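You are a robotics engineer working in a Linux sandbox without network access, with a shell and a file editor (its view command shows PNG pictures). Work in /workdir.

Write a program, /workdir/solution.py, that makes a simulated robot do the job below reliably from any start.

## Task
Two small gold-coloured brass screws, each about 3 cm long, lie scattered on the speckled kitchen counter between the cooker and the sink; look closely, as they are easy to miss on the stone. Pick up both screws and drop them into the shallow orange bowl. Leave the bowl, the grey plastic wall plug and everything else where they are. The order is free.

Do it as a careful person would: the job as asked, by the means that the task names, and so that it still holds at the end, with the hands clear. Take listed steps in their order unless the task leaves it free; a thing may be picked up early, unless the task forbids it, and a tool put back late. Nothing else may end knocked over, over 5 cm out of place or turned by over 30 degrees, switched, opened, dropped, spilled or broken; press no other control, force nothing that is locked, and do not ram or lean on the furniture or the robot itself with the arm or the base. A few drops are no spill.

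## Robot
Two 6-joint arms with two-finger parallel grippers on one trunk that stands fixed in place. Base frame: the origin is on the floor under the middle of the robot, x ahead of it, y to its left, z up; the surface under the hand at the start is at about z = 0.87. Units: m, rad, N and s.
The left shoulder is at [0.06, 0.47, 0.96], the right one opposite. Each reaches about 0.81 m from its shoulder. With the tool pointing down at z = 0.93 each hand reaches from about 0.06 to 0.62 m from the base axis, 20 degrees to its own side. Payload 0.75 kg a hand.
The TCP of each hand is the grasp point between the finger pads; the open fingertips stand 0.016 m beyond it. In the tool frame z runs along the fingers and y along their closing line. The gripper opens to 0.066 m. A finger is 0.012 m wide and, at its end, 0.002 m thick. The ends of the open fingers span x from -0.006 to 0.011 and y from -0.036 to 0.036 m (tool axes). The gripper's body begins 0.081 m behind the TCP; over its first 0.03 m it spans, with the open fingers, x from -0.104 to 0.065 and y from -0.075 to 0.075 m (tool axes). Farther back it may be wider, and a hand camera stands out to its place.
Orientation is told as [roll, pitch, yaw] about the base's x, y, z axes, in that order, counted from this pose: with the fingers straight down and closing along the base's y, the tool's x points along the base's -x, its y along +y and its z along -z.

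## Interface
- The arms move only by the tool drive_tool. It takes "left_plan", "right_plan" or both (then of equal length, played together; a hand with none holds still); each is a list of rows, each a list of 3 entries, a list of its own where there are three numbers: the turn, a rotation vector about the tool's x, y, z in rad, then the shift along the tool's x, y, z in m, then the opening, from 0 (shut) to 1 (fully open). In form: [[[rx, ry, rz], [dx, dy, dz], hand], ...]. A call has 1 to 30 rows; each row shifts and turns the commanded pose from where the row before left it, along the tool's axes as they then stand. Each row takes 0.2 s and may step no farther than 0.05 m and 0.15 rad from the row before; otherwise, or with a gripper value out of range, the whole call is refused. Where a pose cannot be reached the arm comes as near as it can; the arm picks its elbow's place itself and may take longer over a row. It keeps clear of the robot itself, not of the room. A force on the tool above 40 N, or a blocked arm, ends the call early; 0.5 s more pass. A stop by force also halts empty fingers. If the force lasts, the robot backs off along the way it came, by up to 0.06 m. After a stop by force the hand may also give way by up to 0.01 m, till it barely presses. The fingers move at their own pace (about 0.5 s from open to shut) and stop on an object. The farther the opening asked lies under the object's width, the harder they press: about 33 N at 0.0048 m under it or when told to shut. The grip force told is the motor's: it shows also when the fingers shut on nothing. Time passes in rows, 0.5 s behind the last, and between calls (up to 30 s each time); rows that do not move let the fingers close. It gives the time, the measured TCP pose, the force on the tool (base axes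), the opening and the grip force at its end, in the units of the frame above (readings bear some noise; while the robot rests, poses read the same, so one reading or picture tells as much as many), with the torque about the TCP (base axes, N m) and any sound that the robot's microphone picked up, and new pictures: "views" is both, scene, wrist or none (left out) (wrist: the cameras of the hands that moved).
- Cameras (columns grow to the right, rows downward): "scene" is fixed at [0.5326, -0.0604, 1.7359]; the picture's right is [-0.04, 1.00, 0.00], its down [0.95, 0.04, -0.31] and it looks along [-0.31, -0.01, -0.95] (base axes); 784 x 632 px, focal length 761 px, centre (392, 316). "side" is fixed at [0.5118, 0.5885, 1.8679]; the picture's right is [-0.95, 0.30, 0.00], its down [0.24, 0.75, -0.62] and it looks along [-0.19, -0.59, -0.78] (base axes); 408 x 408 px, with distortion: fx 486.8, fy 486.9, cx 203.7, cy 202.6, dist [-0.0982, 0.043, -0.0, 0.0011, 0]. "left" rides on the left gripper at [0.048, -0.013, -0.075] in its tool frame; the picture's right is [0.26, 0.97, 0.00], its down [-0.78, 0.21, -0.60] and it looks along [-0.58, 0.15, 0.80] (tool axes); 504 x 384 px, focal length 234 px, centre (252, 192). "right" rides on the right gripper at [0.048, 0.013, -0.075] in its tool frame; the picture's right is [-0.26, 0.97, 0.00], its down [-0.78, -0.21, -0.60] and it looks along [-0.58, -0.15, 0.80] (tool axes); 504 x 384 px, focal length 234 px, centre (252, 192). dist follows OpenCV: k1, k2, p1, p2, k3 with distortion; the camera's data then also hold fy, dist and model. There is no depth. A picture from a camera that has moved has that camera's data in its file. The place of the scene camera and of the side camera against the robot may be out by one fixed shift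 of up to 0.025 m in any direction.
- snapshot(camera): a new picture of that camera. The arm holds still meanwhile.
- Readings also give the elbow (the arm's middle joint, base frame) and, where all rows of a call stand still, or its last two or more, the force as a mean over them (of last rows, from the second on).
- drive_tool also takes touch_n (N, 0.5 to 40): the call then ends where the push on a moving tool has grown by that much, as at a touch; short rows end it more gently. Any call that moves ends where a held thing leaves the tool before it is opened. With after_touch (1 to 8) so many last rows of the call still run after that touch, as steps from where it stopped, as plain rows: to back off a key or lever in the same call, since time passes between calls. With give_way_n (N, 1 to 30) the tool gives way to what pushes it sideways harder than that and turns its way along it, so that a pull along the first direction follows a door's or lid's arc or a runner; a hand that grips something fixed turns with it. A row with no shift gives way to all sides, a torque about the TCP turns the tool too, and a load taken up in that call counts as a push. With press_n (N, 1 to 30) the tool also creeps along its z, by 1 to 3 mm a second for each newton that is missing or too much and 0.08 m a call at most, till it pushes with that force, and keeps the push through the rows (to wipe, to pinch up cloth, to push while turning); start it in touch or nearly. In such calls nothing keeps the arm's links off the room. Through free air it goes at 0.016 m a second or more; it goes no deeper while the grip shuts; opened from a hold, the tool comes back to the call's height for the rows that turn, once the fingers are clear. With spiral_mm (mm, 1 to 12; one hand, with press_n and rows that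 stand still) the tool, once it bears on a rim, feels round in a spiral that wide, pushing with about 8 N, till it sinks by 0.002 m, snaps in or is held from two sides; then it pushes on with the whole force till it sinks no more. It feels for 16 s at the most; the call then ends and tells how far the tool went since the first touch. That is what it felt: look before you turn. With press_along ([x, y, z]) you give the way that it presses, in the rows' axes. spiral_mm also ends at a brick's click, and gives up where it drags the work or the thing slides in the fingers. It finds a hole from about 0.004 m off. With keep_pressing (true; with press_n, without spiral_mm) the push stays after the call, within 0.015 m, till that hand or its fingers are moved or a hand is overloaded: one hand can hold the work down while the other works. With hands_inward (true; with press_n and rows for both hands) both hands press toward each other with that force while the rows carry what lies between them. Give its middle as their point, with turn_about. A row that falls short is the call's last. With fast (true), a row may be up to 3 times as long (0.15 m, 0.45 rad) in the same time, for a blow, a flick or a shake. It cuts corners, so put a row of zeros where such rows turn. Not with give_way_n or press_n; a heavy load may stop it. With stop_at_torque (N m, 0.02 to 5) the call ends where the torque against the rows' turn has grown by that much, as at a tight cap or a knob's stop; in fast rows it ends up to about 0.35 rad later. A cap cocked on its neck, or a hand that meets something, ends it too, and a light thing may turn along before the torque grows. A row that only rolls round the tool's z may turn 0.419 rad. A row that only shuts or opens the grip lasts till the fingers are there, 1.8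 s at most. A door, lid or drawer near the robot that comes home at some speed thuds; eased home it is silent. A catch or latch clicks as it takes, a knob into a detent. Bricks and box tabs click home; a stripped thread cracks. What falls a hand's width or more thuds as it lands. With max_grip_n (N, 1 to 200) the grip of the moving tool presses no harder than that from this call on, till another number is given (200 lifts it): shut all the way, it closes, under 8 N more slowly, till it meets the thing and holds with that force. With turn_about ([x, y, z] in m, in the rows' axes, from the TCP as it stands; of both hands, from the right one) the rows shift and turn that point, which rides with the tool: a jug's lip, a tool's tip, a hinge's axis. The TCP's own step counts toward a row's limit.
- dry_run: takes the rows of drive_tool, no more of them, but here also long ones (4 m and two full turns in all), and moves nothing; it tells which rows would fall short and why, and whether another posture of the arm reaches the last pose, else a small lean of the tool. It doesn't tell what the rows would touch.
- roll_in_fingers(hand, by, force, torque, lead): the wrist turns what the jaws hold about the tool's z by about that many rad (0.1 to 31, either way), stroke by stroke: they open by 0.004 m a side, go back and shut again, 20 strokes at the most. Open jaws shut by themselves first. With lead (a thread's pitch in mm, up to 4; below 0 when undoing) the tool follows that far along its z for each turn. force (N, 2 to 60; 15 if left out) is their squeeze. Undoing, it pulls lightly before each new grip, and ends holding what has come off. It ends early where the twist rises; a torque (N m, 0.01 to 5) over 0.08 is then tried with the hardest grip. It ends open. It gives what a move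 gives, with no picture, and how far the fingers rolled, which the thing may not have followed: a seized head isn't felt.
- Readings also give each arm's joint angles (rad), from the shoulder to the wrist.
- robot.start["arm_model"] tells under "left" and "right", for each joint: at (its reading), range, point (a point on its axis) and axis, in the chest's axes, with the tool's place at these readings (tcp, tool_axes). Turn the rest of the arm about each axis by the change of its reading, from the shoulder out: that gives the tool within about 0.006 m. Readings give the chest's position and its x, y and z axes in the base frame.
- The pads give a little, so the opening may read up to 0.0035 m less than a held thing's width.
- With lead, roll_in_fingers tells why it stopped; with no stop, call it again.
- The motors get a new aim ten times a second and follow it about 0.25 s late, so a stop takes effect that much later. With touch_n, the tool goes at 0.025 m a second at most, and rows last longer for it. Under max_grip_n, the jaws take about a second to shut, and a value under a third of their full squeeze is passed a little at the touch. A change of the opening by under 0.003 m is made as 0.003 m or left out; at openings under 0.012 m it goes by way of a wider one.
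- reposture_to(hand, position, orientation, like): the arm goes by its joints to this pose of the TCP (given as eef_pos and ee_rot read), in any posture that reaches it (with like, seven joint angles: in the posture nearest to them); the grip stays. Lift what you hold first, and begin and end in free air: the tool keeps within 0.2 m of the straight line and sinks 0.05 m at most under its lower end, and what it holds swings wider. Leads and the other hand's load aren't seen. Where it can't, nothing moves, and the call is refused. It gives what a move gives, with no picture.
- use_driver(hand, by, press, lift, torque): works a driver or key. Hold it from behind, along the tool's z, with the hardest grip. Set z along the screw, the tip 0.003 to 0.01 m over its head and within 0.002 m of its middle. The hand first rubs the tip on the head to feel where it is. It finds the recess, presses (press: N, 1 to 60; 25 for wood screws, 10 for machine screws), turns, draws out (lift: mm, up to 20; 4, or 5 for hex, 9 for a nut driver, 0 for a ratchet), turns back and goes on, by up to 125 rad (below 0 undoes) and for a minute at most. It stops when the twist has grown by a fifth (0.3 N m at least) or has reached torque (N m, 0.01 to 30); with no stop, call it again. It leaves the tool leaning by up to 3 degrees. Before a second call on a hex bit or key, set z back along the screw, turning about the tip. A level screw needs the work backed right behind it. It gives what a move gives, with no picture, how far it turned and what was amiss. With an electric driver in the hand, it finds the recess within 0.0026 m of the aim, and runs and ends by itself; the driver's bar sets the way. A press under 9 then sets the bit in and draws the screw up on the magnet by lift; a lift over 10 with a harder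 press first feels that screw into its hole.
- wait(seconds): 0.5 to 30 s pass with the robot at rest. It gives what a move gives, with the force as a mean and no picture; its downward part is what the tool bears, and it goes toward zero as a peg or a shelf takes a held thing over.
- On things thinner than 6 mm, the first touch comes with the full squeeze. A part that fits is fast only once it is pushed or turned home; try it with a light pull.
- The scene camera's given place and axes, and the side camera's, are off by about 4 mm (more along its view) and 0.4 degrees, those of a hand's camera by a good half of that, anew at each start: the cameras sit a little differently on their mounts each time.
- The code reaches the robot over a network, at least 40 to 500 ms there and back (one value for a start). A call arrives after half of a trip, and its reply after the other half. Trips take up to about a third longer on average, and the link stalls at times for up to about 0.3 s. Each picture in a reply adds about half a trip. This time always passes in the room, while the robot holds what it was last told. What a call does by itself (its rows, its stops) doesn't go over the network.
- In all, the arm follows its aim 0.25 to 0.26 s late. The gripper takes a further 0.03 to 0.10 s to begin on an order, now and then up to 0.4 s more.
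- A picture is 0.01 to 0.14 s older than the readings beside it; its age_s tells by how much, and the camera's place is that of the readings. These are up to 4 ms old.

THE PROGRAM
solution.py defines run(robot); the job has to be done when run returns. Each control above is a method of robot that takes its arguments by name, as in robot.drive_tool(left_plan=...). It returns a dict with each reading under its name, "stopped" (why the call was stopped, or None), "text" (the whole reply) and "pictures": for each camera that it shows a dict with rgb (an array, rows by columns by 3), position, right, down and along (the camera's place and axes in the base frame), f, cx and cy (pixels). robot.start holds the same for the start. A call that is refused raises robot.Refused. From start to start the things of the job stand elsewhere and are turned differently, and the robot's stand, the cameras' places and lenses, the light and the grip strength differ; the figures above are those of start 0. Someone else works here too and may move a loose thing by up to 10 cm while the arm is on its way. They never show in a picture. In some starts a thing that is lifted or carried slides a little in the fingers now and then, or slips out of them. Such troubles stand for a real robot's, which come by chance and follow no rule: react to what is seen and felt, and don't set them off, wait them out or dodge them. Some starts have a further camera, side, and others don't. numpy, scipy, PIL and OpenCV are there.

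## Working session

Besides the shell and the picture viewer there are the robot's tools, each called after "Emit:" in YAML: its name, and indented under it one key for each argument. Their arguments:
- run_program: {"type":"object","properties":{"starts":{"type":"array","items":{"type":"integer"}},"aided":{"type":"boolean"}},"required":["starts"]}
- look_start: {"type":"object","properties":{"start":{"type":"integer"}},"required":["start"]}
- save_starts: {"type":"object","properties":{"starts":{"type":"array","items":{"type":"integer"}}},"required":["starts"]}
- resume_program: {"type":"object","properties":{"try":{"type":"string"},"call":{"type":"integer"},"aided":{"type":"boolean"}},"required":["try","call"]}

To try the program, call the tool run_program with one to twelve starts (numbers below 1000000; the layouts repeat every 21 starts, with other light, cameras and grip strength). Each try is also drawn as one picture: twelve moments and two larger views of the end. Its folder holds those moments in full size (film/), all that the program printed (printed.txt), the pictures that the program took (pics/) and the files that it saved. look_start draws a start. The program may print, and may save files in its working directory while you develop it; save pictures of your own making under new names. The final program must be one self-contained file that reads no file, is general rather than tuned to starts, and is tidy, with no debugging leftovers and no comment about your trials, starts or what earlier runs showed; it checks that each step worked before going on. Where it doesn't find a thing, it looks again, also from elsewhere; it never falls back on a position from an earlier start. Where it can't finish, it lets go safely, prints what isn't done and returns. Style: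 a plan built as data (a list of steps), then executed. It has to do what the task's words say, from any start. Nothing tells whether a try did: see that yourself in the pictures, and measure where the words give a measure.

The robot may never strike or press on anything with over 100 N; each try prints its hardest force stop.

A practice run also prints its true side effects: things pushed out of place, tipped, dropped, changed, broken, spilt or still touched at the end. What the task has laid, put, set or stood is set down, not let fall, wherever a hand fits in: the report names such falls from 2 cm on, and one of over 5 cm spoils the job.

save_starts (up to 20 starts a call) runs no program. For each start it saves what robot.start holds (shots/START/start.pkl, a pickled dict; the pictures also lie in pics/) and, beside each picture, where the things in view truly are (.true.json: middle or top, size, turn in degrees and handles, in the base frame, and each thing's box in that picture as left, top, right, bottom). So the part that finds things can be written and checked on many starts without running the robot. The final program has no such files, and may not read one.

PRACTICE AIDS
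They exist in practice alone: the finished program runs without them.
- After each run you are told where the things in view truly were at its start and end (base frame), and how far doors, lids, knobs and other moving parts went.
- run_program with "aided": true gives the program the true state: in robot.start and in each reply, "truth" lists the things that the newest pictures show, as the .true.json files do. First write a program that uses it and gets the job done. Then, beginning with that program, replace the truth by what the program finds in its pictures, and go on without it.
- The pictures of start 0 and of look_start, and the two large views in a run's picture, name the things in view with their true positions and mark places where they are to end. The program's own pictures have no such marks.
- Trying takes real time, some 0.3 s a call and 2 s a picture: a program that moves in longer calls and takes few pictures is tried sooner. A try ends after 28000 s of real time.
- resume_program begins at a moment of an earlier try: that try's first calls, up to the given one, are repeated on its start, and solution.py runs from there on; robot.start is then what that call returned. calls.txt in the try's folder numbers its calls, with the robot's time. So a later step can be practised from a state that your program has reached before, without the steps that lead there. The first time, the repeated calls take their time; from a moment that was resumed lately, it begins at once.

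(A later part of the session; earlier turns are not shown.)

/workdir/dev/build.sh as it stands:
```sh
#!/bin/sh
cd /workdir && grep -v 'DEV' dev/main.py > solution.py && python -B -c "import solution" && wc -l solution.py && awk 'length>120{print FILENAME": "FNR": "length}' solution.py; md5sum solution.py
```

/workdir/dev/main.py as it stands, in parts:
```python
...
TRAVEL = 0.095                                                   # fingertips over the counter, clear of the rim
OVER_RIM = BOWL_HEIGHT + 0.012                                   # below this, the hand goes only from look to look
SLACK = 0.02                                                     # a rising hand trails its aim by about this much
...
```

Emit:
run_program:
  starts: [202,101,102,105,111,108]

```text
start 202: the program ran to its end; ended at 111 s after 44 calls; force stops 0; side effects: none; picture: runs/025_start202/film.png
truly, at the start (base frame, m): wood screw middle [0.475, 0.063, 0.873], turned -117.0 degrees; bowl middle [0.59, 0.073, 0.896], turned -174.0 degrees; wood screw middle [0.457, 0.023, 0.873], turned 131.0 degrees; wall plug middle [0.629, -0.16, 0.873], turned -30.0 degrees
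truly, at the end (base frame, m): wood screw middle [0.59, 0.084, 0.878], turned -126.0 degrees; bowl middle [0.59, 0.073, 0.896], turned -174.0 degrees; wood screw middle [0.578, 0.066, 0.878], turned 55.0 degrees
truly, parts that move: back right burner knob turns from 0 (shut) to 160 (open) degrees: 0 at the start, 0 to 0 on the way, 0 at the end; back left burner knob turns from 0 (shut) to 160 (open) degrees: 0 at the start, 0 to 0 on the way, 0 at the end; front right burner knob turns from 0 (shut) to 160 (open) degrees: 0 at the start, 0 to 0 on the way, 0 at the end; pot cupboard door turns from 0 (shut) to 95 (open) degrees: 0 at the start, 0 to 0 on the way, 0 at the end
Done: both screws are in the bowl.

start 101: the program ran to its end; ended at 82 s after 41 calls; force stops 0; side effects: none; picture: runs/025_start101/film.png
truly, at the start (base frame, m): wood screw middle [0.286, 0.089, 0.873], turned -145.0 degrees; bowl middle [0.41, 0.105, 0.896], turned 63.0 degrees; wood screw middle [0.281, 0.031, 0.873], turned -155.0 degrees; wall plug middle [0.416, -0.16, 0.873], turned -30.0 degrees; front right burner knob middle [0.264, 0.37, 0.735], turned to 0.0 degrees (shut 0.0, open 160.0)
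truly, at the end (base frame, m): wood screw middle [0.393, 0.099, 0.878], turned -133.0 degrees; bowl middle [0.41, 0.105, 0.896], turned 63.0 degrees; wood screw middle [0.416, 0.114, 0.878], turned -137.0 degrees; milk jug middle [0.633, 0.451, 0.94], turned -110.0 degrees; back right burner knob middle [0.264, 0.47, 0.735], turned to 0.0 degrees (shut 0.0, open 160.0); back left burner knob middle [0.264, 0.57, 0.735], turned to 0.0 degrees (shut 0.0, open 160.0); front right burner knob middle [0.264, 0.37, 0.735], turned to 0.0 degrees (shut 0.0, open 160.0); wall plug middle [0.416, -0.16, 0.873], turned -30.0 degrees
truly, parts that move: front right burner knob turns from 0 (shut) to 160 (open) degrees: 0 at the start, 0 to 0 on the way, 0 at the end; back right burner knob turns from 0 (shut) to 160 (open) degrees: 0 at the start, 0 to 0 on the way, 0 at the end; back left burner knob turns from 0 (shut) to 160 (open) degrees: 0 at the start, 0 to 0 on the way, 0 at the end; pot cupboard door turns from 0 (shut) to 95 (open) degrees: 0 at the start, 0 to 0 on the way, 0 at the end
Done: both screws are in the bowl.

start 102: the program ran to its end; ended at 88 s after 39 calls; force stops 0; side effects: none; picture: runs/025_start102/film.png
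truly, at the start (base frame, m): wood screw middle [0.319, 0.097, 0.873], turned -64.0 degrees; bowl middle [0.549, 0.096, 0.896], turned 14.0 degrees; wood screw middle [0.308, 0.008, 0.873], turned 5.0 degrees; wall plug middle [0.46, -0.069, 0.873], turned -30.0 degrees; front right burner knob middle [0.264, 0.37, 0.735], turned to 0.0 degrees (shut 0.0, open 160.0)
truly, at the end (base frame, m): wood screw middle [0.56, 0.115, 0.878], turned -127.0 degrees; bowl middle [0.549, 0.096, 0.896], turned 14.0 degrees; wood screw middle [0.55, 0.092, 0.878], turned -128.0 degrees; milk jug middle [0.633, 0.451, 0.94], turned -110.0 degrees
truly, parts that move: front right burner knob turns from 0 (shut) to 160 (open) degrees: 0 at the start, 0 to 0 on the way, 0 at the end; back right burner knob turns from 0 (shut) to 160 (open) degrees: 0 at the start, 0 to 0 on the way, 0 at the end; back left burner knob turns from 0 (shut) to 160 (open) degrees: 0 at the start, 0 to 0 on the way, 0 at the end; pot cupboard door turns from 0 (shut) to 95 (open) degrees: 0 at the start, 0 to 0 on the way, 0 at the end
Done: both screws are in the bowl.

start 105: the program ran to its end; ended at 98 s after 49 calls; force stops 0; side effects: none; picture: runs/025_start105/film.png
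truly, at the start (base frame, m): wood screw middle [0.329, -0.055, 0.873], turned -113.0 degrees; bowl middle [0.463, -0.044, 0.896], turned 13.0 degrees; wood screw middle [0.319, -0.104, 0.873], turned -19.0 degrees; wall plug middle [0.46, -0.22, 0.873], turned -30.0 degrees
truly, at the end (base frame, m): wood screw middle [0.465, -0.055, 0.878], turned -43.0 degrees; bowl middle [0.463, -0.044, 0.896], turned 13.0 degrees; wood screw middle [0.45, -0.039, 0.878], turned -44.0 degrees; milk jug middle [0.633, 0.451, 0.94], turned -110.0 degrees; back right burner knob middle [0.264, 0.47, 0.735], turned to 0.0 degrees (shut 0.0, open 160.0); wall plug middle [0.46, -0.22, 0.873], turned -30.0 degrees; back left burner knob middle [0.264, 0.57, 0.735], turned to 0.0 degrees (shut 0.0, open 160.0); front right burner knob middle [0.264, 0.37, 0.735], turned to 0.0 degrees (shut 0.0, open 160.0)
truly, parts that move: back right burner knob turns from 0 (shut) to 160 (open) degrees: 0 at the start, 0 to 0 on the way, 0 at the end; back left burner knob turns from 0 (shut) to 160 (open) degrees: 0 at the start, 0 to 0 on the way, 0 at the end; front right burner knob turns from 0 (shut) to 160 (open) degrees: 0 at the start, 0 to 0 on the way, 0 at the end; pot cupboard door turns from 0 (shut) to 95 (open) degrees: 0 at the start, 0 to 0 on the way, 0 at the end
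Done: both screws are in the bowl.

start 111: the program ran to its end; ended at 87 s after 38 calls; force stops 0; side effects: none; picture: runs/025_start111/film.png
truly, at the start (base frame, m): wood screw middle [0.324, 0.204, 0.873], turned 169.0 degrees; bowl middle [0.542, 0.193, 0.896], turned -110.0 degrees; wood screw middle [0.338, 0.021, 0.873], turned 28.0 degrees; milk jug middle [0.633, 0.451, 0.94], turned -110.0 degrees; front right burner knob middle [0.264, 0.37, 0.735], turned to 0.0 degrees (shut 0.0, open 160.0); wall plug middle [0.46, -0.022, 0.873], turned -30.0 degrees; back right burner knob middle [0.264, 0.47, 0.735], turned to 0.0 degrees (shut 0.0, open 160.0)
truly, at the end (base frame, m): wood screw middle [0.55, 0.21, 0.878], turned -118.0 degrees; bowl middle [0.542, 0.193, 0.896], turned -110.0 degrees; wood screw middle [0.537, 0.185, 0.878], turned 59.0 degrees; milk jug middle [0.633, 0.451, 0.94], turned -110.0 degrees; back right burner knob middle [0.264, 0.47, 0.735], turned to 0.0 degrees (shut 0.0, open 160.0); back left burner knob middle [0.264, 0.57, 0.735], turned to 0.0 degrees (shut 0.0, open 160.0); front right burner knob middle [0.264, 0.37, 0.735], turned to 0.0 degrees (shut 0.0, open 160.0)
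truly, parts that move: front right burner knob turns from 0 (shut) to 160 (open) degrees: 0 at the start, 0 to 0 on the way, 0 at the end; back right burner knob turns from 0 (shut) to 160 (open) degrees: 0 at the start, 0 to 0 on the way, 0 at the end; back left burner knob turns from 0 (shut) to 160 (open) degrees: 0 at the start, 0 to 0 on the way, 0 at the end; pot cupboard door turns from 0 (shut) to 95 (open) degrees: 0 at the start, 0 to 0 on the way, 0 at the end
Done: both screws are in the bowl.

start 108: the program ran to its end; ended at 86 s after 44 calls; force stops 0; side effects: none; picture: runs/025_start108/film.png
truly, at the start (base frame, m): wood screw middle [0.348, 0.071, 0.873], turned -7.0 degrees; bowl middle [0.479, -0.034, 0.896], turned 87.0 degrees; wood screw middle [0.34, -0.134, 0.873], turned 139.0 degrees; wall plug middle [0.46, -0.219, 0.873], turned -30.0 degrees
truly, at the end (base frame, m): wood screw middle [0.477, -0.049, 0.878], turned -43.0 degrees; bowl middle [0.479, -0.034, 0.896], turned 87.0 degrees; wood screw middle [0.465, -0.018, 0.878], turned -60.0 degrees; milk jug middle [0.633, 0.451, 0.94], turned -110.0 degrees; wall plug middle [0.46, -0.219, 0.873], turned -30.0 degrees; back right burner knob middle [0.264, 0.47, 0.735], turned to 0.0 degrees (shut 0.0, open 160.0); back left burner knob middle [0.264, 0.57, 0.735], turned to 0.0 degrees (shut 0.0, open 160.0); front right burner knob middle [0.264, 0.37, 0.735], turned to 0.0 degrees (shut 0.0, open 160.0)
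truly, parts that move: back right burner knob turns from 0 (shut) to 160 (open) degrees: 0 at the start, 0 to 0 on the way, 0 at the end; front right burner knob turns from 0 (shut) to 160 (open) degrees: 0 at the start, 0 to 0 on the way, 0 at the end; back left burner knob turns from 0 (shut) to 160 (open) degrees: 0 at the start, 0 to 0 on the way, 0 at the end; pot cupboard door turns from 0 (shut) to 95 (open) degrees: 0 at the start, 0 to 0 on the way, 0 at the end
Done: both screws are in the bowl.
```

Emit:
resume_program:
  try: "022_start202"
  call: 1

```text
start 202: the program ran to its end; ended at 139 s after 52 calls; force stops 0; side effects: none; picture: runs/026_start202/film.png
truly, at the start (base frame, m): wood screw middle [0.475, 0.063, 0.873], turned -117.0 degrees; bowl middle [0.59, 0.073, 0.896], turned -174.0 degrees; wood screw middle [0.457, 0.023, 0.873], turned 131.0 degrees; wall plug middle [0.629, -0.16, 0.873], turned -30.0 degrees
truly, at the end (base frame, m): wood screw middle [0.505, 0.132, 0.878], turned -126.0 degrees; bowl middle [0.518, 0.136, 0.896], turned -174.0 degrees; wood screw middle [0.523, 0.148, 0.878], turned 54.0 degrees
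truly, parts that move: back right burner knob turns from 0 (shut) to 160 (open) degrees: 0 at the start, 0 to 0 on the way, 0 at the end; back left burner knob turns from 0 (shut) to 160 (open) degrees: 0 at the start, 0 to 0 on the way, 0 at the end; front right burner knob turns from 0 (shut) to 160 (open) degrees: 0 at the start, 0 to 0 on the way, 0 at the end; pot cupboard door turns from 0 (shut) to 95 (open) degrees: 0 at the start, 0 to 0 on the way, 0 at the end
Could not line the fingers up with it: the bowl has moved.
Done: both screws are in the bowl.
```

```bash
cd /workdir && sed -i "s/# below this, the hand goes only from look to look/# where a last look shows the way down to be free/" dev/main.py && dev/build.sh && cp solution.py dev/final_b.py && grep -c DEV solution.py
```

```text
901 solution.py
bd18bc0a8287c1fb7c09a424c98bd0a8  solution.py
0
```

Emit:
run_program:
  starts: [212,213,214,215,216,217,218,219,220,221,222,223]

```text
start 212: the program ran to its end; ended at 86 s after 41 calls; force stops 0; side effects: none; picture: runs/027_start212/film.png
truly, at the start (base frame, m): wood screw middle [0.31, 0.073, 0.873], turned 155.0 degrees; bowl middle [0.492, 0.058, 0.896], turned 72.0 degrees; wood screw middle [0.308, 0.016, 0.873], turned 114.0 degrees; wall plug middle [0.46, -0.113, 0.873], turned -30.0 degrees; front right burner knob middle [0.264, 0.37, 0.735], turned to 0.0 degrees (shut 0.0, open 160.0)
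truly, at the end (base frame, m): wood screw middle [0.497, 0.068, 0.878], turned -137.0 degrees; bowl middle [0.492, 0.058, 0.896], turned 71.0 degrees; wood screw middle [0.479, 0.045, 0.878], turned -136.0 degrees; milk jug middle [0.633, 0.451, 0.94], turned -110.0 degrees; back right burner knob middle [0.264, 0.47, 0.735], turned to 0.0 degrees (shut 0.0, open 160.0); back left burner knob middle [0.264, 0.57, 0.735], turned to 0.0 degrees (shut 0.0, open 160.0); front right burner knob middle [0.264, 0.37, 0.735], turned to 0.0 degrees (shut 0.0, open 160.0)
truly, parts that move: front right burner knob turns from 0 (shut) to 160 (open) degrees: 0 at the start, 0 to 0 on the way, 0 at the end; back right burner knob turns from 0 (shut) to 160 (open) degrees: 0 at the start, 0 to 0 on the way, 0 at the end; back left burner knob turns from 0 (shut) to 160 (open) degrees: 0 at the start, 0 to 0 on the way, 0 at the end; pot cupboard door turns from 0 (shut) to 95 (open) degrees: 0 at the start, 0 to 0 on the way, 0 at the end
Done: both screws are in the bowl.

start 213: the program ran to its end; ended at 89 s after 42 calls; force stops 0; side effects: none; picture: runs/027_start213/film.png
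truly, at the start (base frame, m): wood screw middle [0.348, 0.071, 0.873], turned -7.0 degrees; bowl middle [0.479, -0.034, 0.896], turned 88.0 degrees; wood screw middle [0.34, -0.134, 0.873], turned 139.0 degrees; wall plug middle [0.46, -0.219, 0.873], turned -30.0 degrees
truly, at the end (base frame, m): wood screw middle [0.478, -0.023, 0.878], turned 27.0 degrees; bowl middle [0.479, -0.034, 0.896], turned 87.0 degrees; wood screw middle [0.489, -0.045, 0.878], turned 126.0 degrees; wall plug middle [0.46, -0.219, 0.873], turned -30.0 degrees
truly, parts that move: back right burner knob turns from 0 (shut) to 160 (open) degrees: 0 at the start, 0 to 0 on the way, 0 at the end; back left burner knob turns from 0 (shut) to 160 (open) degrees: 0 at the start, 0 to 0 on the way, 0 at the end; front right burner knob turns from 0 (shut) to 160 (open) degrees: 0 at the start, 0 to 0 on the way, 0 at the end; pot cupboard door turns from 0 (shut) to 95 (open) degrees: 0 at the start, 0 to 0 on the way, 0 at the end
Done: both screws are in the bowl.

start 214: the program ran to its end; ended at 106 s after 45 calls; force stops 0; side effects: none; picture: runs/027_start214/film.png
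truly, at the start (base frame, m): wood screw middle [0.355, -0.171, 0.873], turned 41.0 degrees; bowl middle [0.604, -0.095, 0.896], turned -98.0 degrees; wood screw middle [0.352, -0.262, 0.873], turned 153.0 degrees; wall plug middle [0.51, -0.271, 0.873], turned -30.0 degrees; milk jug middle [0.683, 0.401, 0.94], turned -110.0 degrees; front left burner knob middle [0.314, 0.62, 0.735], turned to 0.0 degrees (shut 0.0, open 160.0)
truly, at the end (base frame, m): wood screw middle [0.611, -0.096, 0.878], turned -50.0 degrees; bowl middle [0.604, -0.095, 0.896], turned -98.0 degrees; wood screw middle [0.611, -0.079, 0.878], turned 141.0 degrees; wall plug middle [0.51, -0.271, 0.873], turned -30.0 degrees; front left burner knob middle [0.314, 0.62, 0.735], turned to 0.0 degrees (shut 0.0, open 160.0); milk jug middle [0.683, 0.401, 0.94], turned -110.0 degrees
truly, parts that move: front left burner knob turns from 0 (shut) to 160 (open) degrees: 0 at the start, 0 to 0 on the way, 0 at the end; pot cupboard door turns from 0 (shut) to 95 (open) degrees: 0 at the start, 0 to 0 on the way, 0 at the end
Done: both screws are in the bowl.

start 215: the program ran to its end; ended at 103 s after 45 calls; force stops 0; side effects: none; picture: runs/027_start215/film.png
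truly, at the start (base frame, m): wood screw middle [0.308, 0.2, 0.873], turned 158.0 degrees; bowl middle [0.578, 0.082, 0.896], turned -168.0 degrees; wood screw middle [0.299, 0.061, 0.873], turned -29.0 degrees; wall plug middle [0.46, -0.01, 0.873], turned -30.0 degrees; front right burner knob middle [0.264, 0.37, 0.735], turned to 0.0 degrees (shut 0.0, open 160.0)
truly, at the end (base frame, m): wood screw middle [0.572, 0.071, 0.878], turned -129.0 degrees; bowl middle [0.578, 0.082, 0.896], turned -168.0 degrees; wood screw middle [0.585, 0.088, 0.878], turned 54.0 degrees; milk jug middle [0.633, 0.451, 0.94], turned -110.0 degrees; front right burner knob middle [0.264, 0.37, 0.735], turned to 0.0 degrees (shut 0.0, open 160.0)
truly, parts that move: front right burner knob turns from 0 (shut) to 160 (open) degrees: 0 at the start, 0 to 0 on the way, 0 at the end; back right burner knob turns from 0 (shut) to 160 (open) degrees: 0 at the start, 0 to 0 on the way, 0 at the end; back left burner knob turns from 0 (shut) to 160 (open) degrees: 0 at the start, 0 to 0 on the way, 0 at the end; pot cupboard door turns from 0 (shut) to 95 (open) degrees: 0 at the start, 0 to 0 on the way, 0 at the end
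Done: both screws are in the bowl.

start 216: the program ran to its end; ended at 110 s after 45 calls; force stops 0; side effects: none; picture: runs/027_start216/film.png
truly, at the start (base frame, m): wood screw middle [0.324, 0.204, 0.873], turned 169.0 degrees; bowl middle [0.542, 0.193, 0.896], turned -110.0 degrees; wood screw middle [0.338, 0.021, 0.873], turned 28.0 degrees; wall plug middle [0.46, -0.022, 0.873], turned -30.0 degrees; front right burner knob middle [0.264, 0.37, 0.735], turned to 0.0 degrees (shut 0.0, open 160.0); milk jug middle [0.633, 0.451, 0.94], turned -110.0 degrees; back right burner knob middle [0.264, 0.47, 0.735], turned to 0.0 degrees (shut 0.0, open 160.0)
truly, at the end (base frame, m): wood screw middle [0.551, 0.212, 0.878], turned -121.0 degrees; bowl middle [0.542, 0.193, 0.896], turned -110.0 degrees; wood screw middle [0.537, 0.193, 0.878], turned -120.0 degrees; milk jug middle [0.633, 0.451, 0.94], turned -110.0 degrees; back right burner knob middle [0.264, 0.47, 0.735], turned to 0.0 degrees (shut 0.0, open 160.0); back left burner knob middle [0.264, 0.57, 0.735], turned to 0.0 degrees (shut 0.0, open 160.0); front right burner knob middle [0.264, 0.37, 0.735], turned to 0.0 degrees (shut 0.0, open 160.0)
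truly, parts that move: front right burner knob turns from 0 (shut) to 160 (open) degrees: 0 at the start, 0 to 0 on the way, 0 at the end; back right burner knob turns from 0 (shut) to 160 (open) degrees: 0 at the start, 0 to 0 on the way, 0 at the end; back left burner knob turns from 0 (shut) to 160 (open) degrees: 0 at the start, 0 to 0 on the way, 0 at the end; pot cupboard door turns from 0 (shut) to 95 (open) degrees: 0 at the start, 0 to 0 on the way, 0 at the end
Done: both screws are in the bowl.

start 217: the program ran to its end; ended at 87 s after 41 calls; force stops 0; side effects: none; picture: runs/027_start217/film.png
truly, at the start (base frame, m): wood screw middle [0.304, 0.297, 0.873], turned -136.0 degrees; bowl middle [0.531, 0.244, 0.896], turned -42.0 degrees; wood screw middle [0.314, 0.163, 0.873], turned -67.0 degrees; wall plug middle [0.46, 0.087, 0.873], turned -30.0 degrees
truly, at the end (base frame, m): wood screw middle [0.524, 0.237, 0.878], turned -102.0 degrees; bowl middle [0.531, 0.244, 0.896], turned -42.0 degrees; wood screw middle [0.535, 0.255, 0.878], turned -114.0 degrees; back right burner knob middle [0.264, 0.52, 0.735], turned to 0.0 degrees (shut 0.0, open 160.0); front right burner knob middle [0.264, 0.42, 0.735], turned to 0.0 degrees (shut 0.0, open 160.0); back left burner knob middle [0.264, 0.62, 0.735], turned to 0.0 degrees (shut 0.0, open 160.0)
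truly, parts that move: front right burner knob turns from 0 (shut) to 160 (open) degrees: 0 at the start, 0 to 0 on the way, 0 at the end; back right burner knob turns from 0 (shut) to 160 (open) degrees: 0 at the start, 0 to 0 on the way, 0 at the end; back left burner knob turns from 0 (shut) to 160 (open) degrees: 0 at the start, 0 to 0 on the way, 0 at the end; pot cupboard door turns from 0 (shut) to 95 (open) degrees: 0 at the start, 0 to 0 on the way, 0 at the end
Done: both screws are in the bowl.

start 218: the program ran to its end; ended at 98 s after 45 calls; force stops 0; side effects: none; picture: runs/027_start218/film.png
truly, at the start (base frame, m): wood screw middle [0.337, -0.097, 0.873], turned -63.0 degrees; bowl middle [0.463, -0.027, 0.896], turned -99.0 degrees; wood screw middle [0.357, -0.246, 0.873], turned 10.0 degrees; wall plug middle [0.46, -0.276, 0.873], turned -30.0 degrees
truly, at the end (base frame, m): wood screw middle [0.454, -0.023, 0.878], turned -44.0 degrees; bowl middle [0.463, -0.027, 0.896], turned -99.0 degrees; wood screw middle [0.471, -0.041, 0.878], turned -41.0 degrees; wall plug middle [0.46, -0.276, 0.873], turned -30.0 degrees; milk jug middle [0.633, 0.451, 0.94], turned -110.0 degrees; back right burner knob middle [0.264, 0.47, 0.735], turned to 0.0 degrees (shut 0.0, open 160.0); back left burner knob middle [0.264, 0.57, 0.735], turned to 0.0 degrees (shut 0.0, open 160.0); front right burner knob middle [0.264, 0.37, 0.735], turned to 0.0 degrees (shut 0.0, open 160.0)
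truly, parts that move: back right burner knob turns from 0 (shut) to 160 (open) degrees: 0 at the start, 0 to 0 on the way, 0 at the end; back left burner knob turns from 0 (shut) to 160 (open) degrees: 0 at the start, 0 to 0 on the way, 0 at the end; front right burner knob turns from 0 (shut) to 160 (open) degrees: 0 at the start, 0 to 0 on the way, 0 at the end; left sink cupboard door turns from 0 (shut) to 95 (open) degrees: 0 at the start, 0 to 0 on the way, 0 at the end; pot cupboard door turns from 0 (shut) to 95 (open) degrees: 0 at the start, 0 to 0 on the way, 0 at the end
Done: both screws are in the bowl.

start 219: the program ran to its end; ended at 103 s after 49 calls; force stops 0; side effects: none; picture: runs/027_start219/film.png
truly, at the start (base frame, m): wood screw middle [0.46, 0.059, 0.873], turned -125.0 degrees; bowl middle [0.56, -0.001, 0.896], turned 89.0 degrees; wood screw middle [0.446, -0.156, 0.873], turned -100.0 degrees; wall plug middle [0.585, -0.16, 0.873], turned -30.0 degrees
truly, at the end (base frame, m): wood screw middle [0.568, 0.013, 0.878], turned -122.0 degrees; bowl middle [0.56, -0.001, 0.896], turned 89.0 degrees; wood screw middle [0.563, -0.014, 0.878], turned -43.0 degrees; milk jug middle [0.633, 0.451, 0.94], turned -110.0 degrees; back left burner knob middle [0.264, 0.57, 0.735], turned to 0.0 degrees (shut 0.0, open 160.0)
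truly, parts that move: back right burner knob turns from 0 (shut) to 160 (open) degrees: 0 at the start, 0 to 0 on the way, 0 at the end; back left burner knob turns from 0 (shut) to 160 (open) degrees: 0 at the start, 0 to 0 on the way, 0 at the end; front right burner knob turns from 0 (shut) to 160 (open) degrees: 0 at the start, 0 to 0 on the way, 0 at the end; pot cupboard door turns from 0 (shut) to 95 (open) degrees: 0 at the start, 0 to 0 on the way, 0 at the end
Done: both screws are in the bowl.

start 220: the program ran to its end; ended at 91 s after 47 calls; force stops 0; side effects: none; picture: runs/027_start220/film.png
truly, at the start (base frame, m): wood screw middle [0.306, -0.133, 0.873], turned -100.0 degrees; bowl middle [0.482, -0.007, 0.896], turned -114.0 degrees; wood screw middle [0.313, -0.219, 0.873], turned -125.0 degrees; wall plug middle [0.46, -0.253, 0.873], turned -30.0 degrees
truly, at the end (base frame, m): wood screw middle [0.489, -0.018, 0.878], turned -40.0 degrees; bowl middle [0.482, -0.007, 0.896], turned -114.0 degrees; wood screw middle [0.472, -0.006, 0.878], turned 138.0 degrees; wall plug middle [0.46, -0.253, 0.873], turned -30.0 degrees; milk jug middle [0.633, 0.401, 0.94], turned -110.0 degrees; back left burner knob middle [0.264, 0.52, 0.735], turned to 0.0 degrees (shut 0.0, open 160.0); back right burner knob middle [0.264, 0.42, 0.735], turned to 0.0 degrees (shut 0.0, open 160.0); front left burner knob middle [0.264, 0.62, 0.735], turned to 0.0 degrees (shut 0.0, open 160.0); front right burner knob middle [0.264, 0.32, 0.735], turned to 0.0 degrees (shut 0.0, open 160.0)
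truly, parts that move: back left burner knob turns from 0 (shut) to 160 (open) degrees: 0 at the start, 0 to 0 on the way, 0 at the end; back right burner knob turns from 0 (shut) to 160 (open) degrees: 0 at the start, 0 to 0 on the way, 0 at the end; front left burner knob turns from 0 (shut) to 160 (open) degrees: 0 at the start, 0 to 0 on the way, 0 at the end; front right burner knob turns from 0 (shut) to 160 (open) degrees: 0 at the start, 0 to 0 on the way, 0 at the end; pot cupboard door turns from 0 (shut) to 95 (open) degrees: 0 at the start, 0 to 0 on the way, 0 at the end
Done: both screws are in the bowl.

start 221: the program ran to its end; ended at 86 s after 41 calls; force stops 0; side effects: none; picture: runs/027_start221/film.png
truly, at the start (base frame, m): wood screw middle [0.309, 0.232, 0.873], turned -64.0 degrees; bowl middle [0.454, 0.082, 0.896], turned 92.0 degrees; wood screw middle [0.292, 0.154, 0.873], turned 148.0 degrees; front right burner knob middle [0.264, 0.37, 0.735], turned to 0.0 degrees (shut 0.0, open 160.0); milk jug middle [0.633, 0.451, 0.94], turned -110.0 degrees
truly, at the end (base frame, m): wood screw middle [0.473, 0.108, 0.878], turned 40.0 degrees; bowl middle [0.454, 0.082, 0.896], turned 92.0 degrees; wood screw middle [0.45, 0.082, 0.878], turned 49.0 degrees; milk jug middle [0.633, 0.451, 0.94], turned -110.0 degrees; back right burner knob middle [0.264, 0.47, 0.735], turned to 0.0 degrees (shut 0.0, open 160.0); front right burner knob middle [0.264, 0.37, 0.735], turned to 0.0 degrees (shut 0.0, open 160.0); back left burner knob middle [0.264, 0.57, 0.735], turned to 0.0 degrees (shut 0.0, open 160.0)
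truly, parts that move: front right burner knob turns from 0 (shut) to 160 (open) degrees: 0 at the start, 0 to 0 on the way, 0 at the end; back right burner knob turns from 0 (shut) to 160 (open) degrees: 0 at the start, 0 to 0 on the way, 0 at the end; back left burner knob turns from 0 (shut) to 160 (open) degrees: 0 at the start, 0 to 0 on the way, 0 at the end; pot cupboard door turns from 0 (shut) to 95 (open) degrees: 0 at the start, 0 to 0 on the way, 0 at the end
Done: both screws are in the bowl.

start 222: the program ran to its end; ended at 93 s after 42 calls; force stops 0; side effects: none; picture: runs/027_start222/film.png
truly, at the start (base frame, m): wood screw middle [0.444, 0.08, 0.873], turned -60.0 degrees; bowl middle [0.566, 0.069, 0.896], turned 109.0 degrees; wood screw middle [0.431, -0.001, 0.873], turned -128.0 degrees; wall plug middle [0.584, -0.16, 0.873], turned -30.0 degrees; front right burner knob middle [0.264, 0.37, 0.735], turned to 0.0 degrees (shut 0.0, open 160.0)
truly, at the end (base frame, m): wood screw middle [0.577, 0.089, 0.878], turned 54.0 degrees; bowl middle [0.566, 0.069, 0.896], turned 109.0 degrees; wood screw middle [0.54, 0.053, 0.878], turned -134.0 degrees; front right burner knob middle [0.264, 0.37, 0.735], turned to 0.0 degrees (shut 0.0, open 160.0)
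truly, parts that move: front right burner knob turns from 0 (shut) to 160 (open) degrees: 0 at the start, 0 to 0 on the way, 0 at the end; back right burner knob turns from 0 (shut) to 160 (open) degrees: 0 at the start, 0 to 0 on the way, 0 at the end; back left burner knob turns from 0 (shut) to 160 (open) degrees: 0 at the start, 0 to 0 on the way, 0 at the end; pot cupboard door turns from 0 (shut) to 95 (open) degrees: 0 at the start, 0 to 0 on the way, 0 at the end
Done: both screws are in the bowl.

start 223: the program ran to its end; ended at 96 s after 43 calls; force stops 0; side effects: none; picture: runs/027_start223/film.png
truly, at the start (base frame, m): wood screw middle [0.475, 0.063, 0.873], turned -117.0 degrees; bowl middle [0.59, 0.073, 0.896], turned -174.0 degrees; wood screw middle [0.457, 0.023, 0.873], turned 131.0 degrees; wall plug middle [0.629, -0.16, 0.873], turned -30.0 degrees; front right burner knob middle [0.314, 0.37, 0.735], turned to 0.0 degrees (shut 0.0, open 160.0)
truly, at the end (base frame, m): wood screw middle [0.579, 0.07, 0.878], turned -133.0 degrees; bowl middle [0.59, 0.073, 0.896], turned -174.0 degrees; wood screw middle [0.598, 0.085, 0.878], turned 54.0 degrees; back right burner knob middle [0.314, 0.47, 0.735], turned to 0.0 degrees (shut 0.0, open 160.0); back left burner knob middle [0.314, 0.57, 0.735], turned to 0.0 degrees (shut 0.0, open 160.0); front right burner knob middle [0.314, 0.37, 0.735], turned to 0.0 degrees (shut 0.0, open 160.0); milk jug middle [0.683, 0.451, 0.94], turned -110.0 degrees
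truly, parts that move: front right burner knob turns from 0 (shut) to 160 (open) degrees: 0 at the start, 0 to 0 on the way, 0 at the end; back right burner knob turns from 0 (shut) to 160 (open) degrees: 0 at the start, 0 to 0 on the way, 0 at the end; back left burner knob turns from 0 (shut) to 160 (open) degrees: 0 at the start, 0 to 0 on the way, 0 at the end; front left burner knob turns from 0 (shut) to 160 (open) degrees: 0 at the start, 0 to 0 on the way, 0 at the end; pot cupboard door turns from 0 (shut) to 95 (open) degrees: 0 at the start, 0 to 0 on the way, 0 at the end
Done: both screws are in the bowl.
```

Emit:
run_program:
  starts: [224,225,226,227,228,229,230,231,232,233,234,235]

```text
start 224: the program ran to its end; ended at 101 s after 43 calls; force stops 0; side effects: none; picture: runs/028_start224/film.png
truly, at the start (base frame, m): wood screw middle [0.331, -0.177, 0.873], turned -154.0 degrees; bowl middle [0.505, -0.055, 0.896], turned -103.0 degrees; wood screw middle [0.328, -0.287, 0.873], turned 11.0 degrees; wall plug middle [0.46, -0.276, 0.873], turned -30.0 degrees; milk jug middle [0.633, 0.401, 0.94], turned -110.0 degrees; back left burner knob middle [0.264, 0.52, 0.735], turned to 0.0 degrees (shut 0.0, open 160.0); back right burner knob middle [0.264, 0.42, 0.735], turned to 0.0 degrees (shut 0.0, open 160.0); front left burner knob middle [0.264, 0.62, 0.735], turned to 0.0 degrees (shut 0.0, open 160.0); front right burner knob middle [0.264, 0.32, 0.735], turned to 0.0 degrees (shut 0.0, open 160.0); cooker gas lever middle [0.806, 0.396, 1.293], turned to 90.0 degrees (shut 0.0, open 90.0)
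truly, at the end (base frame, m): wood screw middle [0.513, -0.058, 0.878], turned 133.0 degrees; bowl middle [0.505, -0.055, 0.896], turned -103.0 degrees; wood screw middle [0.493, -0.048, 0.878], turned -36.0 degrees; wall plug middle [0.46, -0.276, 0.873], turned -30.0 degrees; milk jug middle [0.633, 0.401, 0.94], turned -110.0 degrees; back left burner knob middle [0.264, 0.52, 0.735], turned to 0.0 degrees (shut 0.0, open 160.0); back right burner knob middle [0.264, 0.42, 0.735], turned to 0.0 degrees (shut 0.0, open 160.0); front left burner knob middle [0.264, 0.62, 0.735], turned to 0.0 degrees (shut 0.0, open 160.0); front right burner knob middle [0.264, 0.32, 0.735], turned to 0.0 degrees (shut 0.0, open 160.0)
truly, parts that move: back left burner knob turns from 0 (shut) to 160 (open) degrees: 0 at the start, 0 to 0 on the way, 0 at the end; back right burner knob turns from 0 (shut) to 160 (open) degrees: 0 at the start, 0 to 0 on the way, 0 at the end; front left burner knob turns from 0 (shut) to 160 (open) degrees: 0 at the start, 0 to 0 on the way, 0 at the end; front right burner knob turns from 0 (shut) to 160 (open) degrees: 0 at the start, 0 to 0 on the way, 0 at the end; cooker gas lever turns from 0 (shut) to 90 (open) degrees: 90 at the start, 90 to 90 on the way, 90 at the end; pot cupboard door turns from 0 (shut) to 95 (open) degrees: 0 at the start, 0 to 0 on the way, 0 at the end; left sink cupboard door turns from 0 (shut) to 95 (open) degrees: 0 at the start, 0 to 0 on the way, 0 at the end
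Done: both screws are in the bowl.

start 225: the program ran to its end; ended at 96 s after 43 calls; force stops 0; side effects: none; picture: runs/028_start225/film.png
truly, at the start (base frame, m): wood screw middle [0.301, 0.164, 0.873], turned 85.0 degrees; bowl middle [0.556, 0.123, 0.896], turned -107.0 degrees; wood screw middle [0.29, 0.021, 0.873], turned 87.0 degrees; wall plug middle [0.46, -0.142, 0.873], turned -30.0 degrees; front right burner knob middle [0.264, 0.32, 0.735], turned to 0.0 degrees (shut 0.0, open 160.0); back right burner knob middle [0.264, 0.42, 0.735], turned to 0.0 degrees (shut 0.0, open 160.0); milk jug middle [0.633, 0.401, 0.94], turned -110.0 degrees
truly, at the end (base frame, m): wood screw middle [0.549, 0.114, 0.878], turned -119.0 degrees; bowl middle [0.556, 0.123, 0.896], turned -107.0 degrees; wood screw middle [0.565, 0.136, 0.878], turned 57.0 degrees; milk jug middle [0.633, 0.401, 0.94], turned -110.0 degrees
truly, parts that move: front right burner knob turns from 0 (shut) to 160 (open) degrees: 0 at the start, 0 to 0 on the way, 0 at the end; back right burner knob turns from 0 (shut) to 160 (open) degrees: 0 at the start, 0 to 0 on the way, 0 at the end; back left burner knob turns from 0 (shut) to 160 (open) degrees: 0 at the start, 0 to 0 on the way, 0 at the end; front left burner knob turns from 0 (shut) to 160 (open) degrees: 0 at the start, 0 to 0 on the way, 0 at the end; pot cupboard door turns from 0 (shut) to 95 (open) degrees: 0 at the start, 0 to 0 on the way, 0 at the end
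Done: both screws are in the bowl.

start 226: the program ran to its end; ended at 93 s after 43 calls; force stops 0; side effects: none; picture: runs/028_start226/film.png
truly, at the start (base frame, m): wood screw middle [0.317, 0.02, 0.873], turned 87.0 degrees; bowl middle [0.484, -0.071, 0.896], turned 105.0 degrees; wood screw middle [0.336, -0.185, 0.873], turned 19.0 degrees; wall plug middle [0.46, -0.228, 0.873], turned -30.0 degrees
truly, at the end (base frame, m): wood screw middle [0.479, -0.059, 0.878], turned 107.0 degrees; bowl middle [0.484, -0.071, 0.896], turned 105.0 degrees; wood screw middle [0.492, -0.087, 0.878], turned -48.0 degrees; wall plug middle [0.46, -0.228, 0.873], turned -30.0 degrees; back right burner knob middle [0.264, 0.47, 0.735], turned to 0.0 degrees (shut 0.0, open 160.0); back left burner knob middle [0.264, 0.57, 0.735], turned to 0.0 degrees (shut 0.0, open 160.0); front right burner knob middle [0.264, 0.37, 0.735], turned to 0.0 degrees (shut 0.0, open 160.0)
truly, parts that move: back right burner knob turns from 0 (shut) to 160 (open) degrees: 0 at the start, 0 to 0 on the way, 0 at the end; back left burner knob turns from 0 (shut) to 160 (open) degrees: 0 at the start, 0 to 0 on the way, 0 at the end; front right burner knob turns from 0 (shut) to 160 (open) degrees: 0 at the start, 0 to 0 on the way, 0 at the end; pot cupboard door turns from 0 (shut) to 95 (open) degrees: 0 at the start, 0 to 0 on the way, 0 at the end
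Done: both screws are in the bowl.

start 227: the program ran to its end; ended at 94 s after 47 calls; force stops 0; side effects: none; picture: runs/028_start227/film.png
truly, at the start (base frame, m): wood screw middle [0.286, 0.089, 0.873], turned -145.0 degrees; bowl middle [0.41, 0.105, 0.896], turned 63.0 degrees; wood screw middle [0.281, 0.031, 0.873], turned -155.0 degrees; wall plug middle [0.416, -0.16, 0.873], turned -30.0 degrees; front right burner knob middle [0.264, 0.37, 0.735], turned to 0.0 degrees (shut 0.0, open 160.0)
truly, at the end (base frame, m): wood screw middle [0.471, 0.191, 0.878], turned 50.0 degrees; bowl middle [0.46, 0.173, 0.896], turned 62.0 degrees; wood screw middle [0.445, 0.157, 0.878], turned 48.0 degrees; milk jug middle [0.633, 0.451, 0.94], turned -110.0 degrees; back right burner knob middle [0.264, 0.47, 0.735], turned to 0.0 degrees (shut 0.0, open 160.0); front right burner knob middle [0.264, 0.37, 0.735], turned to 0.0 degrees (shut 0.0, open 160.0); wall plug middle [0.416, -0.16, 0.873], turned -30.0 degrees
truly, parts that move: front right burner knob turns from 0 (shut) to 160 (open) degrees: 0 at the start, 0 to 0 on the way, 0 at the end; back right burner knob turns from 0 (shut) to 160 (open) degrees: 0 at the start, 0 to 0 on the way, 0 at the end; back left burner knob turns from 0 (shut) to 160 (open) degrees: 0 at the start, 0 to 0 on the way, 0 at the end; pot cupboard door turns from 0 (shut) to 95 (open) degrees: 0 at the start, 0 to 0 on the way, 0 at the end
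Could not line the fingers up with it: the bowl has moved.
Done: both screws are in the bowl.

start 228: the program ran to its end; ended at 104 s after 42 calls; force stops 0; side effects: none; picture: runs/028_start228/film.png
truly, at the start (base frame, m): wood screw middle [0.319, 0.097, 0.873], turned -64.0 degrees; bowl middle [0.549, 0.096, 0.896], turned 14.0 degrees; wood screw middle [0.308, 0.008, 0.873], turned 5.0 degrees; wall plug middle [0.46, -0.069, 0.873], turned -30.0 degrees; front right burner knob middle [0.264, 0.37, 0.735], turned to 0.0 degrees (shut 0.0, open 160.0)
truly, at the end (base frame, m): wood screw middle [0.538, 0.086, 0.878], turned -127.0 degrees; bowl middle [0.549, 0.096, 0.896], turned 14.0 degrees; wood screw middle [0.558, 0.107, 0.878], turned 50.0 degrees; milk jug middle [0.633, 0.451, 0.94], turned -110.0 degrees; back right burner knob middle [0.264, 0.47, 0.735], turned to 0.0 degrees (shut 0.0, open 160.0); front right burner knob middle [0.264, 0.37, 0.735], turned to 0.0 degrees (shut 0.0, open 160.0); back left burner knob middle [0.264, 0.57, 0.735], turned to 0.0 degrees (shut 0.0, open 160.0)
truly, parts that move: front right burner knob turns from 0 (shut) to 160 (open) degrees: 0 at the start, 0 to 0 on the way, 0 at the end; back right burner knob turns from 0 (shut) to 160 (open) degrees: 0 at the start, 0 to 0 on the way, 0 at the end; back left burner knob turns from 0 (shut) to 160 (open) degrees: 0 at the start, 0 to 0 on the way, 0 at the end; pot cupboard door turns from 0 (shut) to 95 (open) degrees: 0 at the start, 0 to 0 on the way, 0 at the end
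Done: both screws are in the bowl.

start 229: the program ran to its end; ended at 79 s after 40 calls; force stops 0; side effects: none; picture: runs/028_start229/film.png
truly, at the start (base frame, m): wood screw middle [0.333, 0.208, 0.873], turned -106.0 degrees; bowl middle [0.57, 0.104, 0.896], turned 15.0 degrees; wood screw middle [0.336, 0.171, 0.873], turned 118.0 degrees; milk jug middle [0.633, 0.451, 0.94], turned -110.0 degrees; front right burner knob middle [0.264, 0.37, 0.735], turned to 0.0 degrees (shut 0.0, open 160.0); back right burner knob middle [0.264, 0.47, 0.735], turned to 0.0 degrees (shut 0.0, open 160.0); back left burner knob middle [0.264, 0.57, 0.735], turned to 0.0 degrees (shut 0.0, open 160.0); spice jar middle [0.77, 0.245, 0.915], turned -90.0 degrees
truly, at the end (base frame, m): wood screw middle [0.564, 0.098, 0.878], turned -132.0 degrees; bowl middle [0.57, 0.104, 0.896], turned 15.0 degrees; wood screw middle [0.577, 0.111, 0.878], turned 55.0 degrees; milk jug middle [0.633, 0.451, 0.94], turned -110.0 degrees; back right burner knob middle [0.264, 0.47, 0.735], turned to 0.0 degrees (shut 0.0, open 160.0); front right burner knob middle [0.264, 0.37, 0.735], turned to 0.0 degrees (shut 0.0, open 160.0); back left burner knob middle [0.264, 0.57, 0.735], turned to 0.0 degrees (shut 0.0, open 160.0)
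truly, parts that move: front right burner knob turns from 0 (shut) to 160 (open) degrees: 0 at the start, 0 to 0 on the way, 0 at the end; back right burner knob turns from 0 (shut) to 160 (open) degrees: 0 at the start, 0 to 0 on the way, 0 at the end; back left burner knob turns from 0 (shut) to 160 (open) degrees: 0 at the start, 0 to 0 on the way, 0 at the end
Done: both screws are in the bowl.

start 230: the program ran to its end; ended at 96 s after 44 calls; force stops 0; side effects: none; picture: runs/028_start230/film.png
truly, at the start (base frame, m): wood screw middle [0.324, 0.249, 0.873], turned -17.0 degrees; bowl middle [0.494, 0.128, 0.896], turned -144.0 degrees; wood screw middle [0.334, 0.065, 0.873], turned -29.0 degrees; wall plug middle [0.46, -0.015, 0.873], turned -30.0 degrees
truly, at the end (base frame, m): wood screw middle [0.488, 0.12, 0.878], turned 49.0 degrees; bowl middle [0.494, 0.128, 0.896], turned -144.0 degrees; wood screw middle [0.502, 0.138, 0.878], turned 53.0 degrees
truly, parts that move: back right burner knob turns from 0 (shut) to 160 (open) degrees: 0 at the start, 0 to 0 on the way, 0 at the end; back left burner knob turns from 0 (shut) to 160 (open) degrees: 0 at the start, 0 to 0 on the way, 0 at the end; front right burner knob turns from 0 (shut) to 160 (open) degrees: 0 at the start, 0 to 0 on the way, 0 at the end; pot cupboard door turns from 0 (shut) to 95 (open) degrees: 0 at the start, 0 to 0 on the way, 0 at the end
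Done: both screws are in the bowl.

start 231: the program ran to its end; ended at 113 s after 52 calls; force stops 0; side effects: none; picture: runs/028_start231/film.png
truly, at the start (base frame, m): wood screw middle [0.329, -0.055, 0.873], turned -113.0 degrees; bowl middle [0.463, -0.044, 0.896], turned 13.0 degrees; wood screw middle [0.319, -0.104, 0.873], turned -19.0 degrees; wall plug middle [0.46, -0.22, 0.873], turned -30.0 degrees
truly, at the end (base frame, m): wood screw middle [0.456, -0.045, 0.878], turned 154.0 degrees; bowl middle [0.463, -0.044, 0.896], turned 13.0 degrees; wood screw middle [0.467, -0.056, 0.878], turned -44.0 degrees; milk jug middle [0.633, 0.451, 0.94], turned -110.0 degrees; back right burner knob middle [0.264, 0.47, 0.735], turned to 0.0 degrees (shut 0.0, open 160.0); back left burner knob middle [0.264, 0.57, 0.735], turned to 0.0 degrees (shut 0.0, open 160.0); front right burner knob middle [0.264, 0.37, 0.735], turned to 0.0 degrees (shut 0.0, open 160.0); wall plug middle [0.46, -0.22, 0.873], turned -30.0 degrees
truly, parts that move: back right burner knob turns from 0 (shut) to 160 (open) degrees: 0 at the start, 0 to 0 on the way, 0 at the end; back left burner knob turns from 0 (shut) to 160 (open) degrees: 0 at the start, 0 to 0 on the way, 0 at the end; front right burner knob turns from 0 (shut) to 160 (open) degrees: 0 at the start, 0 to 0 on the way, 0 at the end; pot cupboard door turns from 0 (shut) to 95 (open) degrees: 0 at the start, 0 to 0 on the way, 0 at the end
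Done: both screws are in the bowl.

start 232: the program ran to its end; ended at 84 s after 39 calls; force stops 0; side effects: none; picture: runs/028_start232/film.png
truly, at the start (base frame, m): wood screw middle [0.374, 0.22, 0.873], turned 19.0 degrees; bowl middle [0.491, 0.202, 0.896], turned 95.0 degrees; wood screw middle [0.357, 0.139, 0.873], turned 66.0 degrees; front right burner knob middle [0.314, 0.42, 0.735], turned to 0.0 degrees (shut 0.0, open 160.0); back right burner knob middle [0.314, 0.52, 0.735], turned to 0.0 degrees (shut 0.0, open 160.0)
truly, at the end (base frame, m): wood screw middle [0.482, 0.194, 0.878], turned 59.0 degrees; bowl middle [0.491, 0.202, 0.896], turned 95.0 degrees; wood screw middle [0.497, 0.215, 0.878], turned 63.0 degrees; front right burner knob middle [0.314, 0.42, 0.735], turned to 0.0 degrees (shut 0.0, open 160.0); back right burner knob middle [0.314, 0.52, 0.735], turned to 0.0 degrees (shut 0.0, open 160.0); milk jug middle [0.683, 0.501, 0.94], turned -110.0 degrees; back left burner knob middle [0.314, 0.62, 0.735], turned to 0.0 degrees (shut 0.0, open 160.0)
truly, parts that move: front right burner knob turns from 0 (shut) to 160 (open) degrees: 0 at the start, 0 to 0 on the way, 0 at the end; back right burner knob turns from 0 (shut) to 160 (open) degrees: 0 at the start, 0 to 0 on the way, 0 at the end; back left burner knob turns from 0 (shut) to 160 (open) degrees: 0 at the start, 0 to 0 on the way, 0 at the end; pot cupboard door turns from 0 (shut) to 95 (open) degrees: 0 at the start, 0 to 0 on the way, 0 at the end
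Done: both screws are in the bowl.

start 233: the program ran to its end; ended at 103 s after 41 calls; force stops 0; side effects: none; picture: runs/028_start233/film.png
truly, at the start (base frame, m): wood screw middle [0.31, 0.073, 0.873], turned 155.0 degrees; bowl middle [0.492, 0.058, 0.896], turned 72.0 degrees; wood screw middle [0.308, 0.016, 0.873], turned 114.0 degrees; wall plug middle [0.46, -0.113, 0.873], turned -30.0 degrees; front right burner knob middle [0.264, 0.37, 0.735], turned to 0.0 degrees (shut 0.0, open 160.0)
truly, at the end (base frame, m): wood screw middle [0.5, 0.073, 0.878], turned 47.0 degrees; bowl middle [0.492, 0.058, 0.896], turned 72.0 degrees; wood screw middle [0.484, 0.047, 0.878], turned 49.0 degrees
truly, parts that move: front right burner knob turns from 0 (shut) to 160 (open) degrees: 0 at the start, 0 to 0 on the way, 0 at the end; back right burner knob turns from 0 (shut) to 160 (open) degrees: 0 at the start, 0 to 0 on the way, 0 at the end; back left burner knob turns from 0 (shut) to 160 (open) degrees: 0 at the start, 0 to 0 on the way, 0 at the end; pot cupboard door turns from 0 (shut) to 95 (open) degrees: 0 at the start, 0 to 0 on the way, 0 at the end
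Done: both screws are in the bowl.

start 234: the program ran to its end; ended at 98 s after 47 calls; force stops 0; side effects: none; picture: runs/028_start234/film.png
truly, at the start (base frame, m): wood screw middle [0.348, 0.071, 0.873], turned -7.0 degrees; bowl middle [0.479, -0.034, 0.896], turned 87.0 degrees; wood screw middle [0.34, -0.134, 0.873], turned 139.0 degrees; wall plug middle [0.46, -0.219, 0.873], turned -30.0 degrees
truly, at the end (base frame, m): wood screw middle [0.496, -0.01, 0.878], turned -131.0 degrees; bowl middle [0.479, -0.034, 0.896], turned 87.0 degrees; wood screw middle [0.484, -0.041, 0.878], turned 125.0 degrees; milk jug middle [0.633, 0.451, 0.94], turned -110.0 degrees; wall plug middle [0.46, -0.219, 0.873], turned -30.0 degrees
truly, parts that move: back right burner knob turns from 0 (shut) to 160 (open) degrees: 0 at the start, 0 to 0 on the way, 0 at the end; back left burner knob turns from 0 (shut) to 160 (open) degrees: 0 at the start, 0 to 0 on the way, 0 at the end; front right burner knob turns from 0 (shut) to 160 (open) degrees: 0 at the start, 0 to 0 on the way, 0 at the end; pot cupboard door turns from 0 (shut) to 95 (open) degrees: 0 at the start, 0 to 0 on the way, 0 at the end
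Done: both screws are in the bowl.

start 235: the program ran to its end; ended at 90 s after 45 calls; force stops 0; side effects: none; picture: runs/028_start235/film.png
truly, at the start (base frame, m): wood screw middle [0.355, -0.171, 0.873], turned 41.0 degrees; bowl middle [0.604, -0.095, 0.896], turned -98.0 degrees; wood screw middle [0.352, -0.262, 0.873], turned 153.0 degrees; wall plug middle [0.51, -0.271, 0.873], turned -30.0 degrees; milk jug middle [0.683, 0.401, 0.94], turned -110.0 degrees; back left burner knob middle [0.314, 0.52, 0.735], turned to 0.0 degrees (shut 0.0, open 160.0); back right burner knob middle [0.314, 0.42, 0.735], turned to 0.0 degrees (shut 0.0, open 160.0); front left burner knob middle [0.314, 0.62, 0.735], turned to 0.0 degrees (shut 0.0, open 160.0); front right burner knob middle [0.314, 0.32, 0.735], turned to 0.0 degrees (shut 0.0, open 160.0); oven knob middle [0.315, 0.71, 0.735], turned to 0.0 degrees (shut 0.0, open 180.0)
truly, at the end (base frame, m): wood screw middle [0.603, -0.082, 0.878], turned 125.0 degrees; bowl middle [0.604, -0.095, 0.896], turned -98.0 degrees; wood screw middle [0.614, -0.102, 0.878], turned 114.0 degrees; wall plug middle [0.51, -0.271, 0.873], turned -30.0 degrees; back left burner knob middle [0.314, 0.52, 0.735], turned to 0.0 degrees (shut 0.0, open 160.0); back right burner knob middle [0.314, 0.42, 0.735], turned to 0.0 degrees (shut 0.0, open 160.0); front left burner knob middle [0.314, 0.62, 0.735], turned to 0.0 degrees (shut 0.0, open 160.0); front right burner knob middle [0.314, 0.32, 0.735], turned to 0.0 degrees (shut 0.0, open 160.0); milk jug middle [0.683, 0.401, 0.94], turned -110.0 degrees
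truly, parts that move: back left burner knob turns from 0 (shut) to 160 (open) degrees: 0 at the start, 0 to 0 on the way, 0 at the end; back right burner knob turns from 0 (shut) to 160 (open) degrees: 0 at the start, 0 to 0 on the way, 0 at the end; front left burner knob turns from 0 (shut) to 160 (open) degrees: 0 at the start, 0 to 0 on the way, 0 at the end; front right burner knob turns from 0 (shut) to 160 (open) degrees: 0 at the start, 0 to 0 on the way, 0 at the end; oven knob turns from 0 (shut) to 180 (open) degrees: 0 at the start, 0 to 0 on the way, 0 at the end; pot cupboard door turns from 0 (shut) to 95 (open) degrees: 0 at the start, 0 to 0 on the way, 0 at the end; left sink cupboard door turns from 0 (shut) to 95 (open) degrees: 0 at the start, 0 to 0 on the way, 0 at the end
Done: both screws are in the bowl.
```

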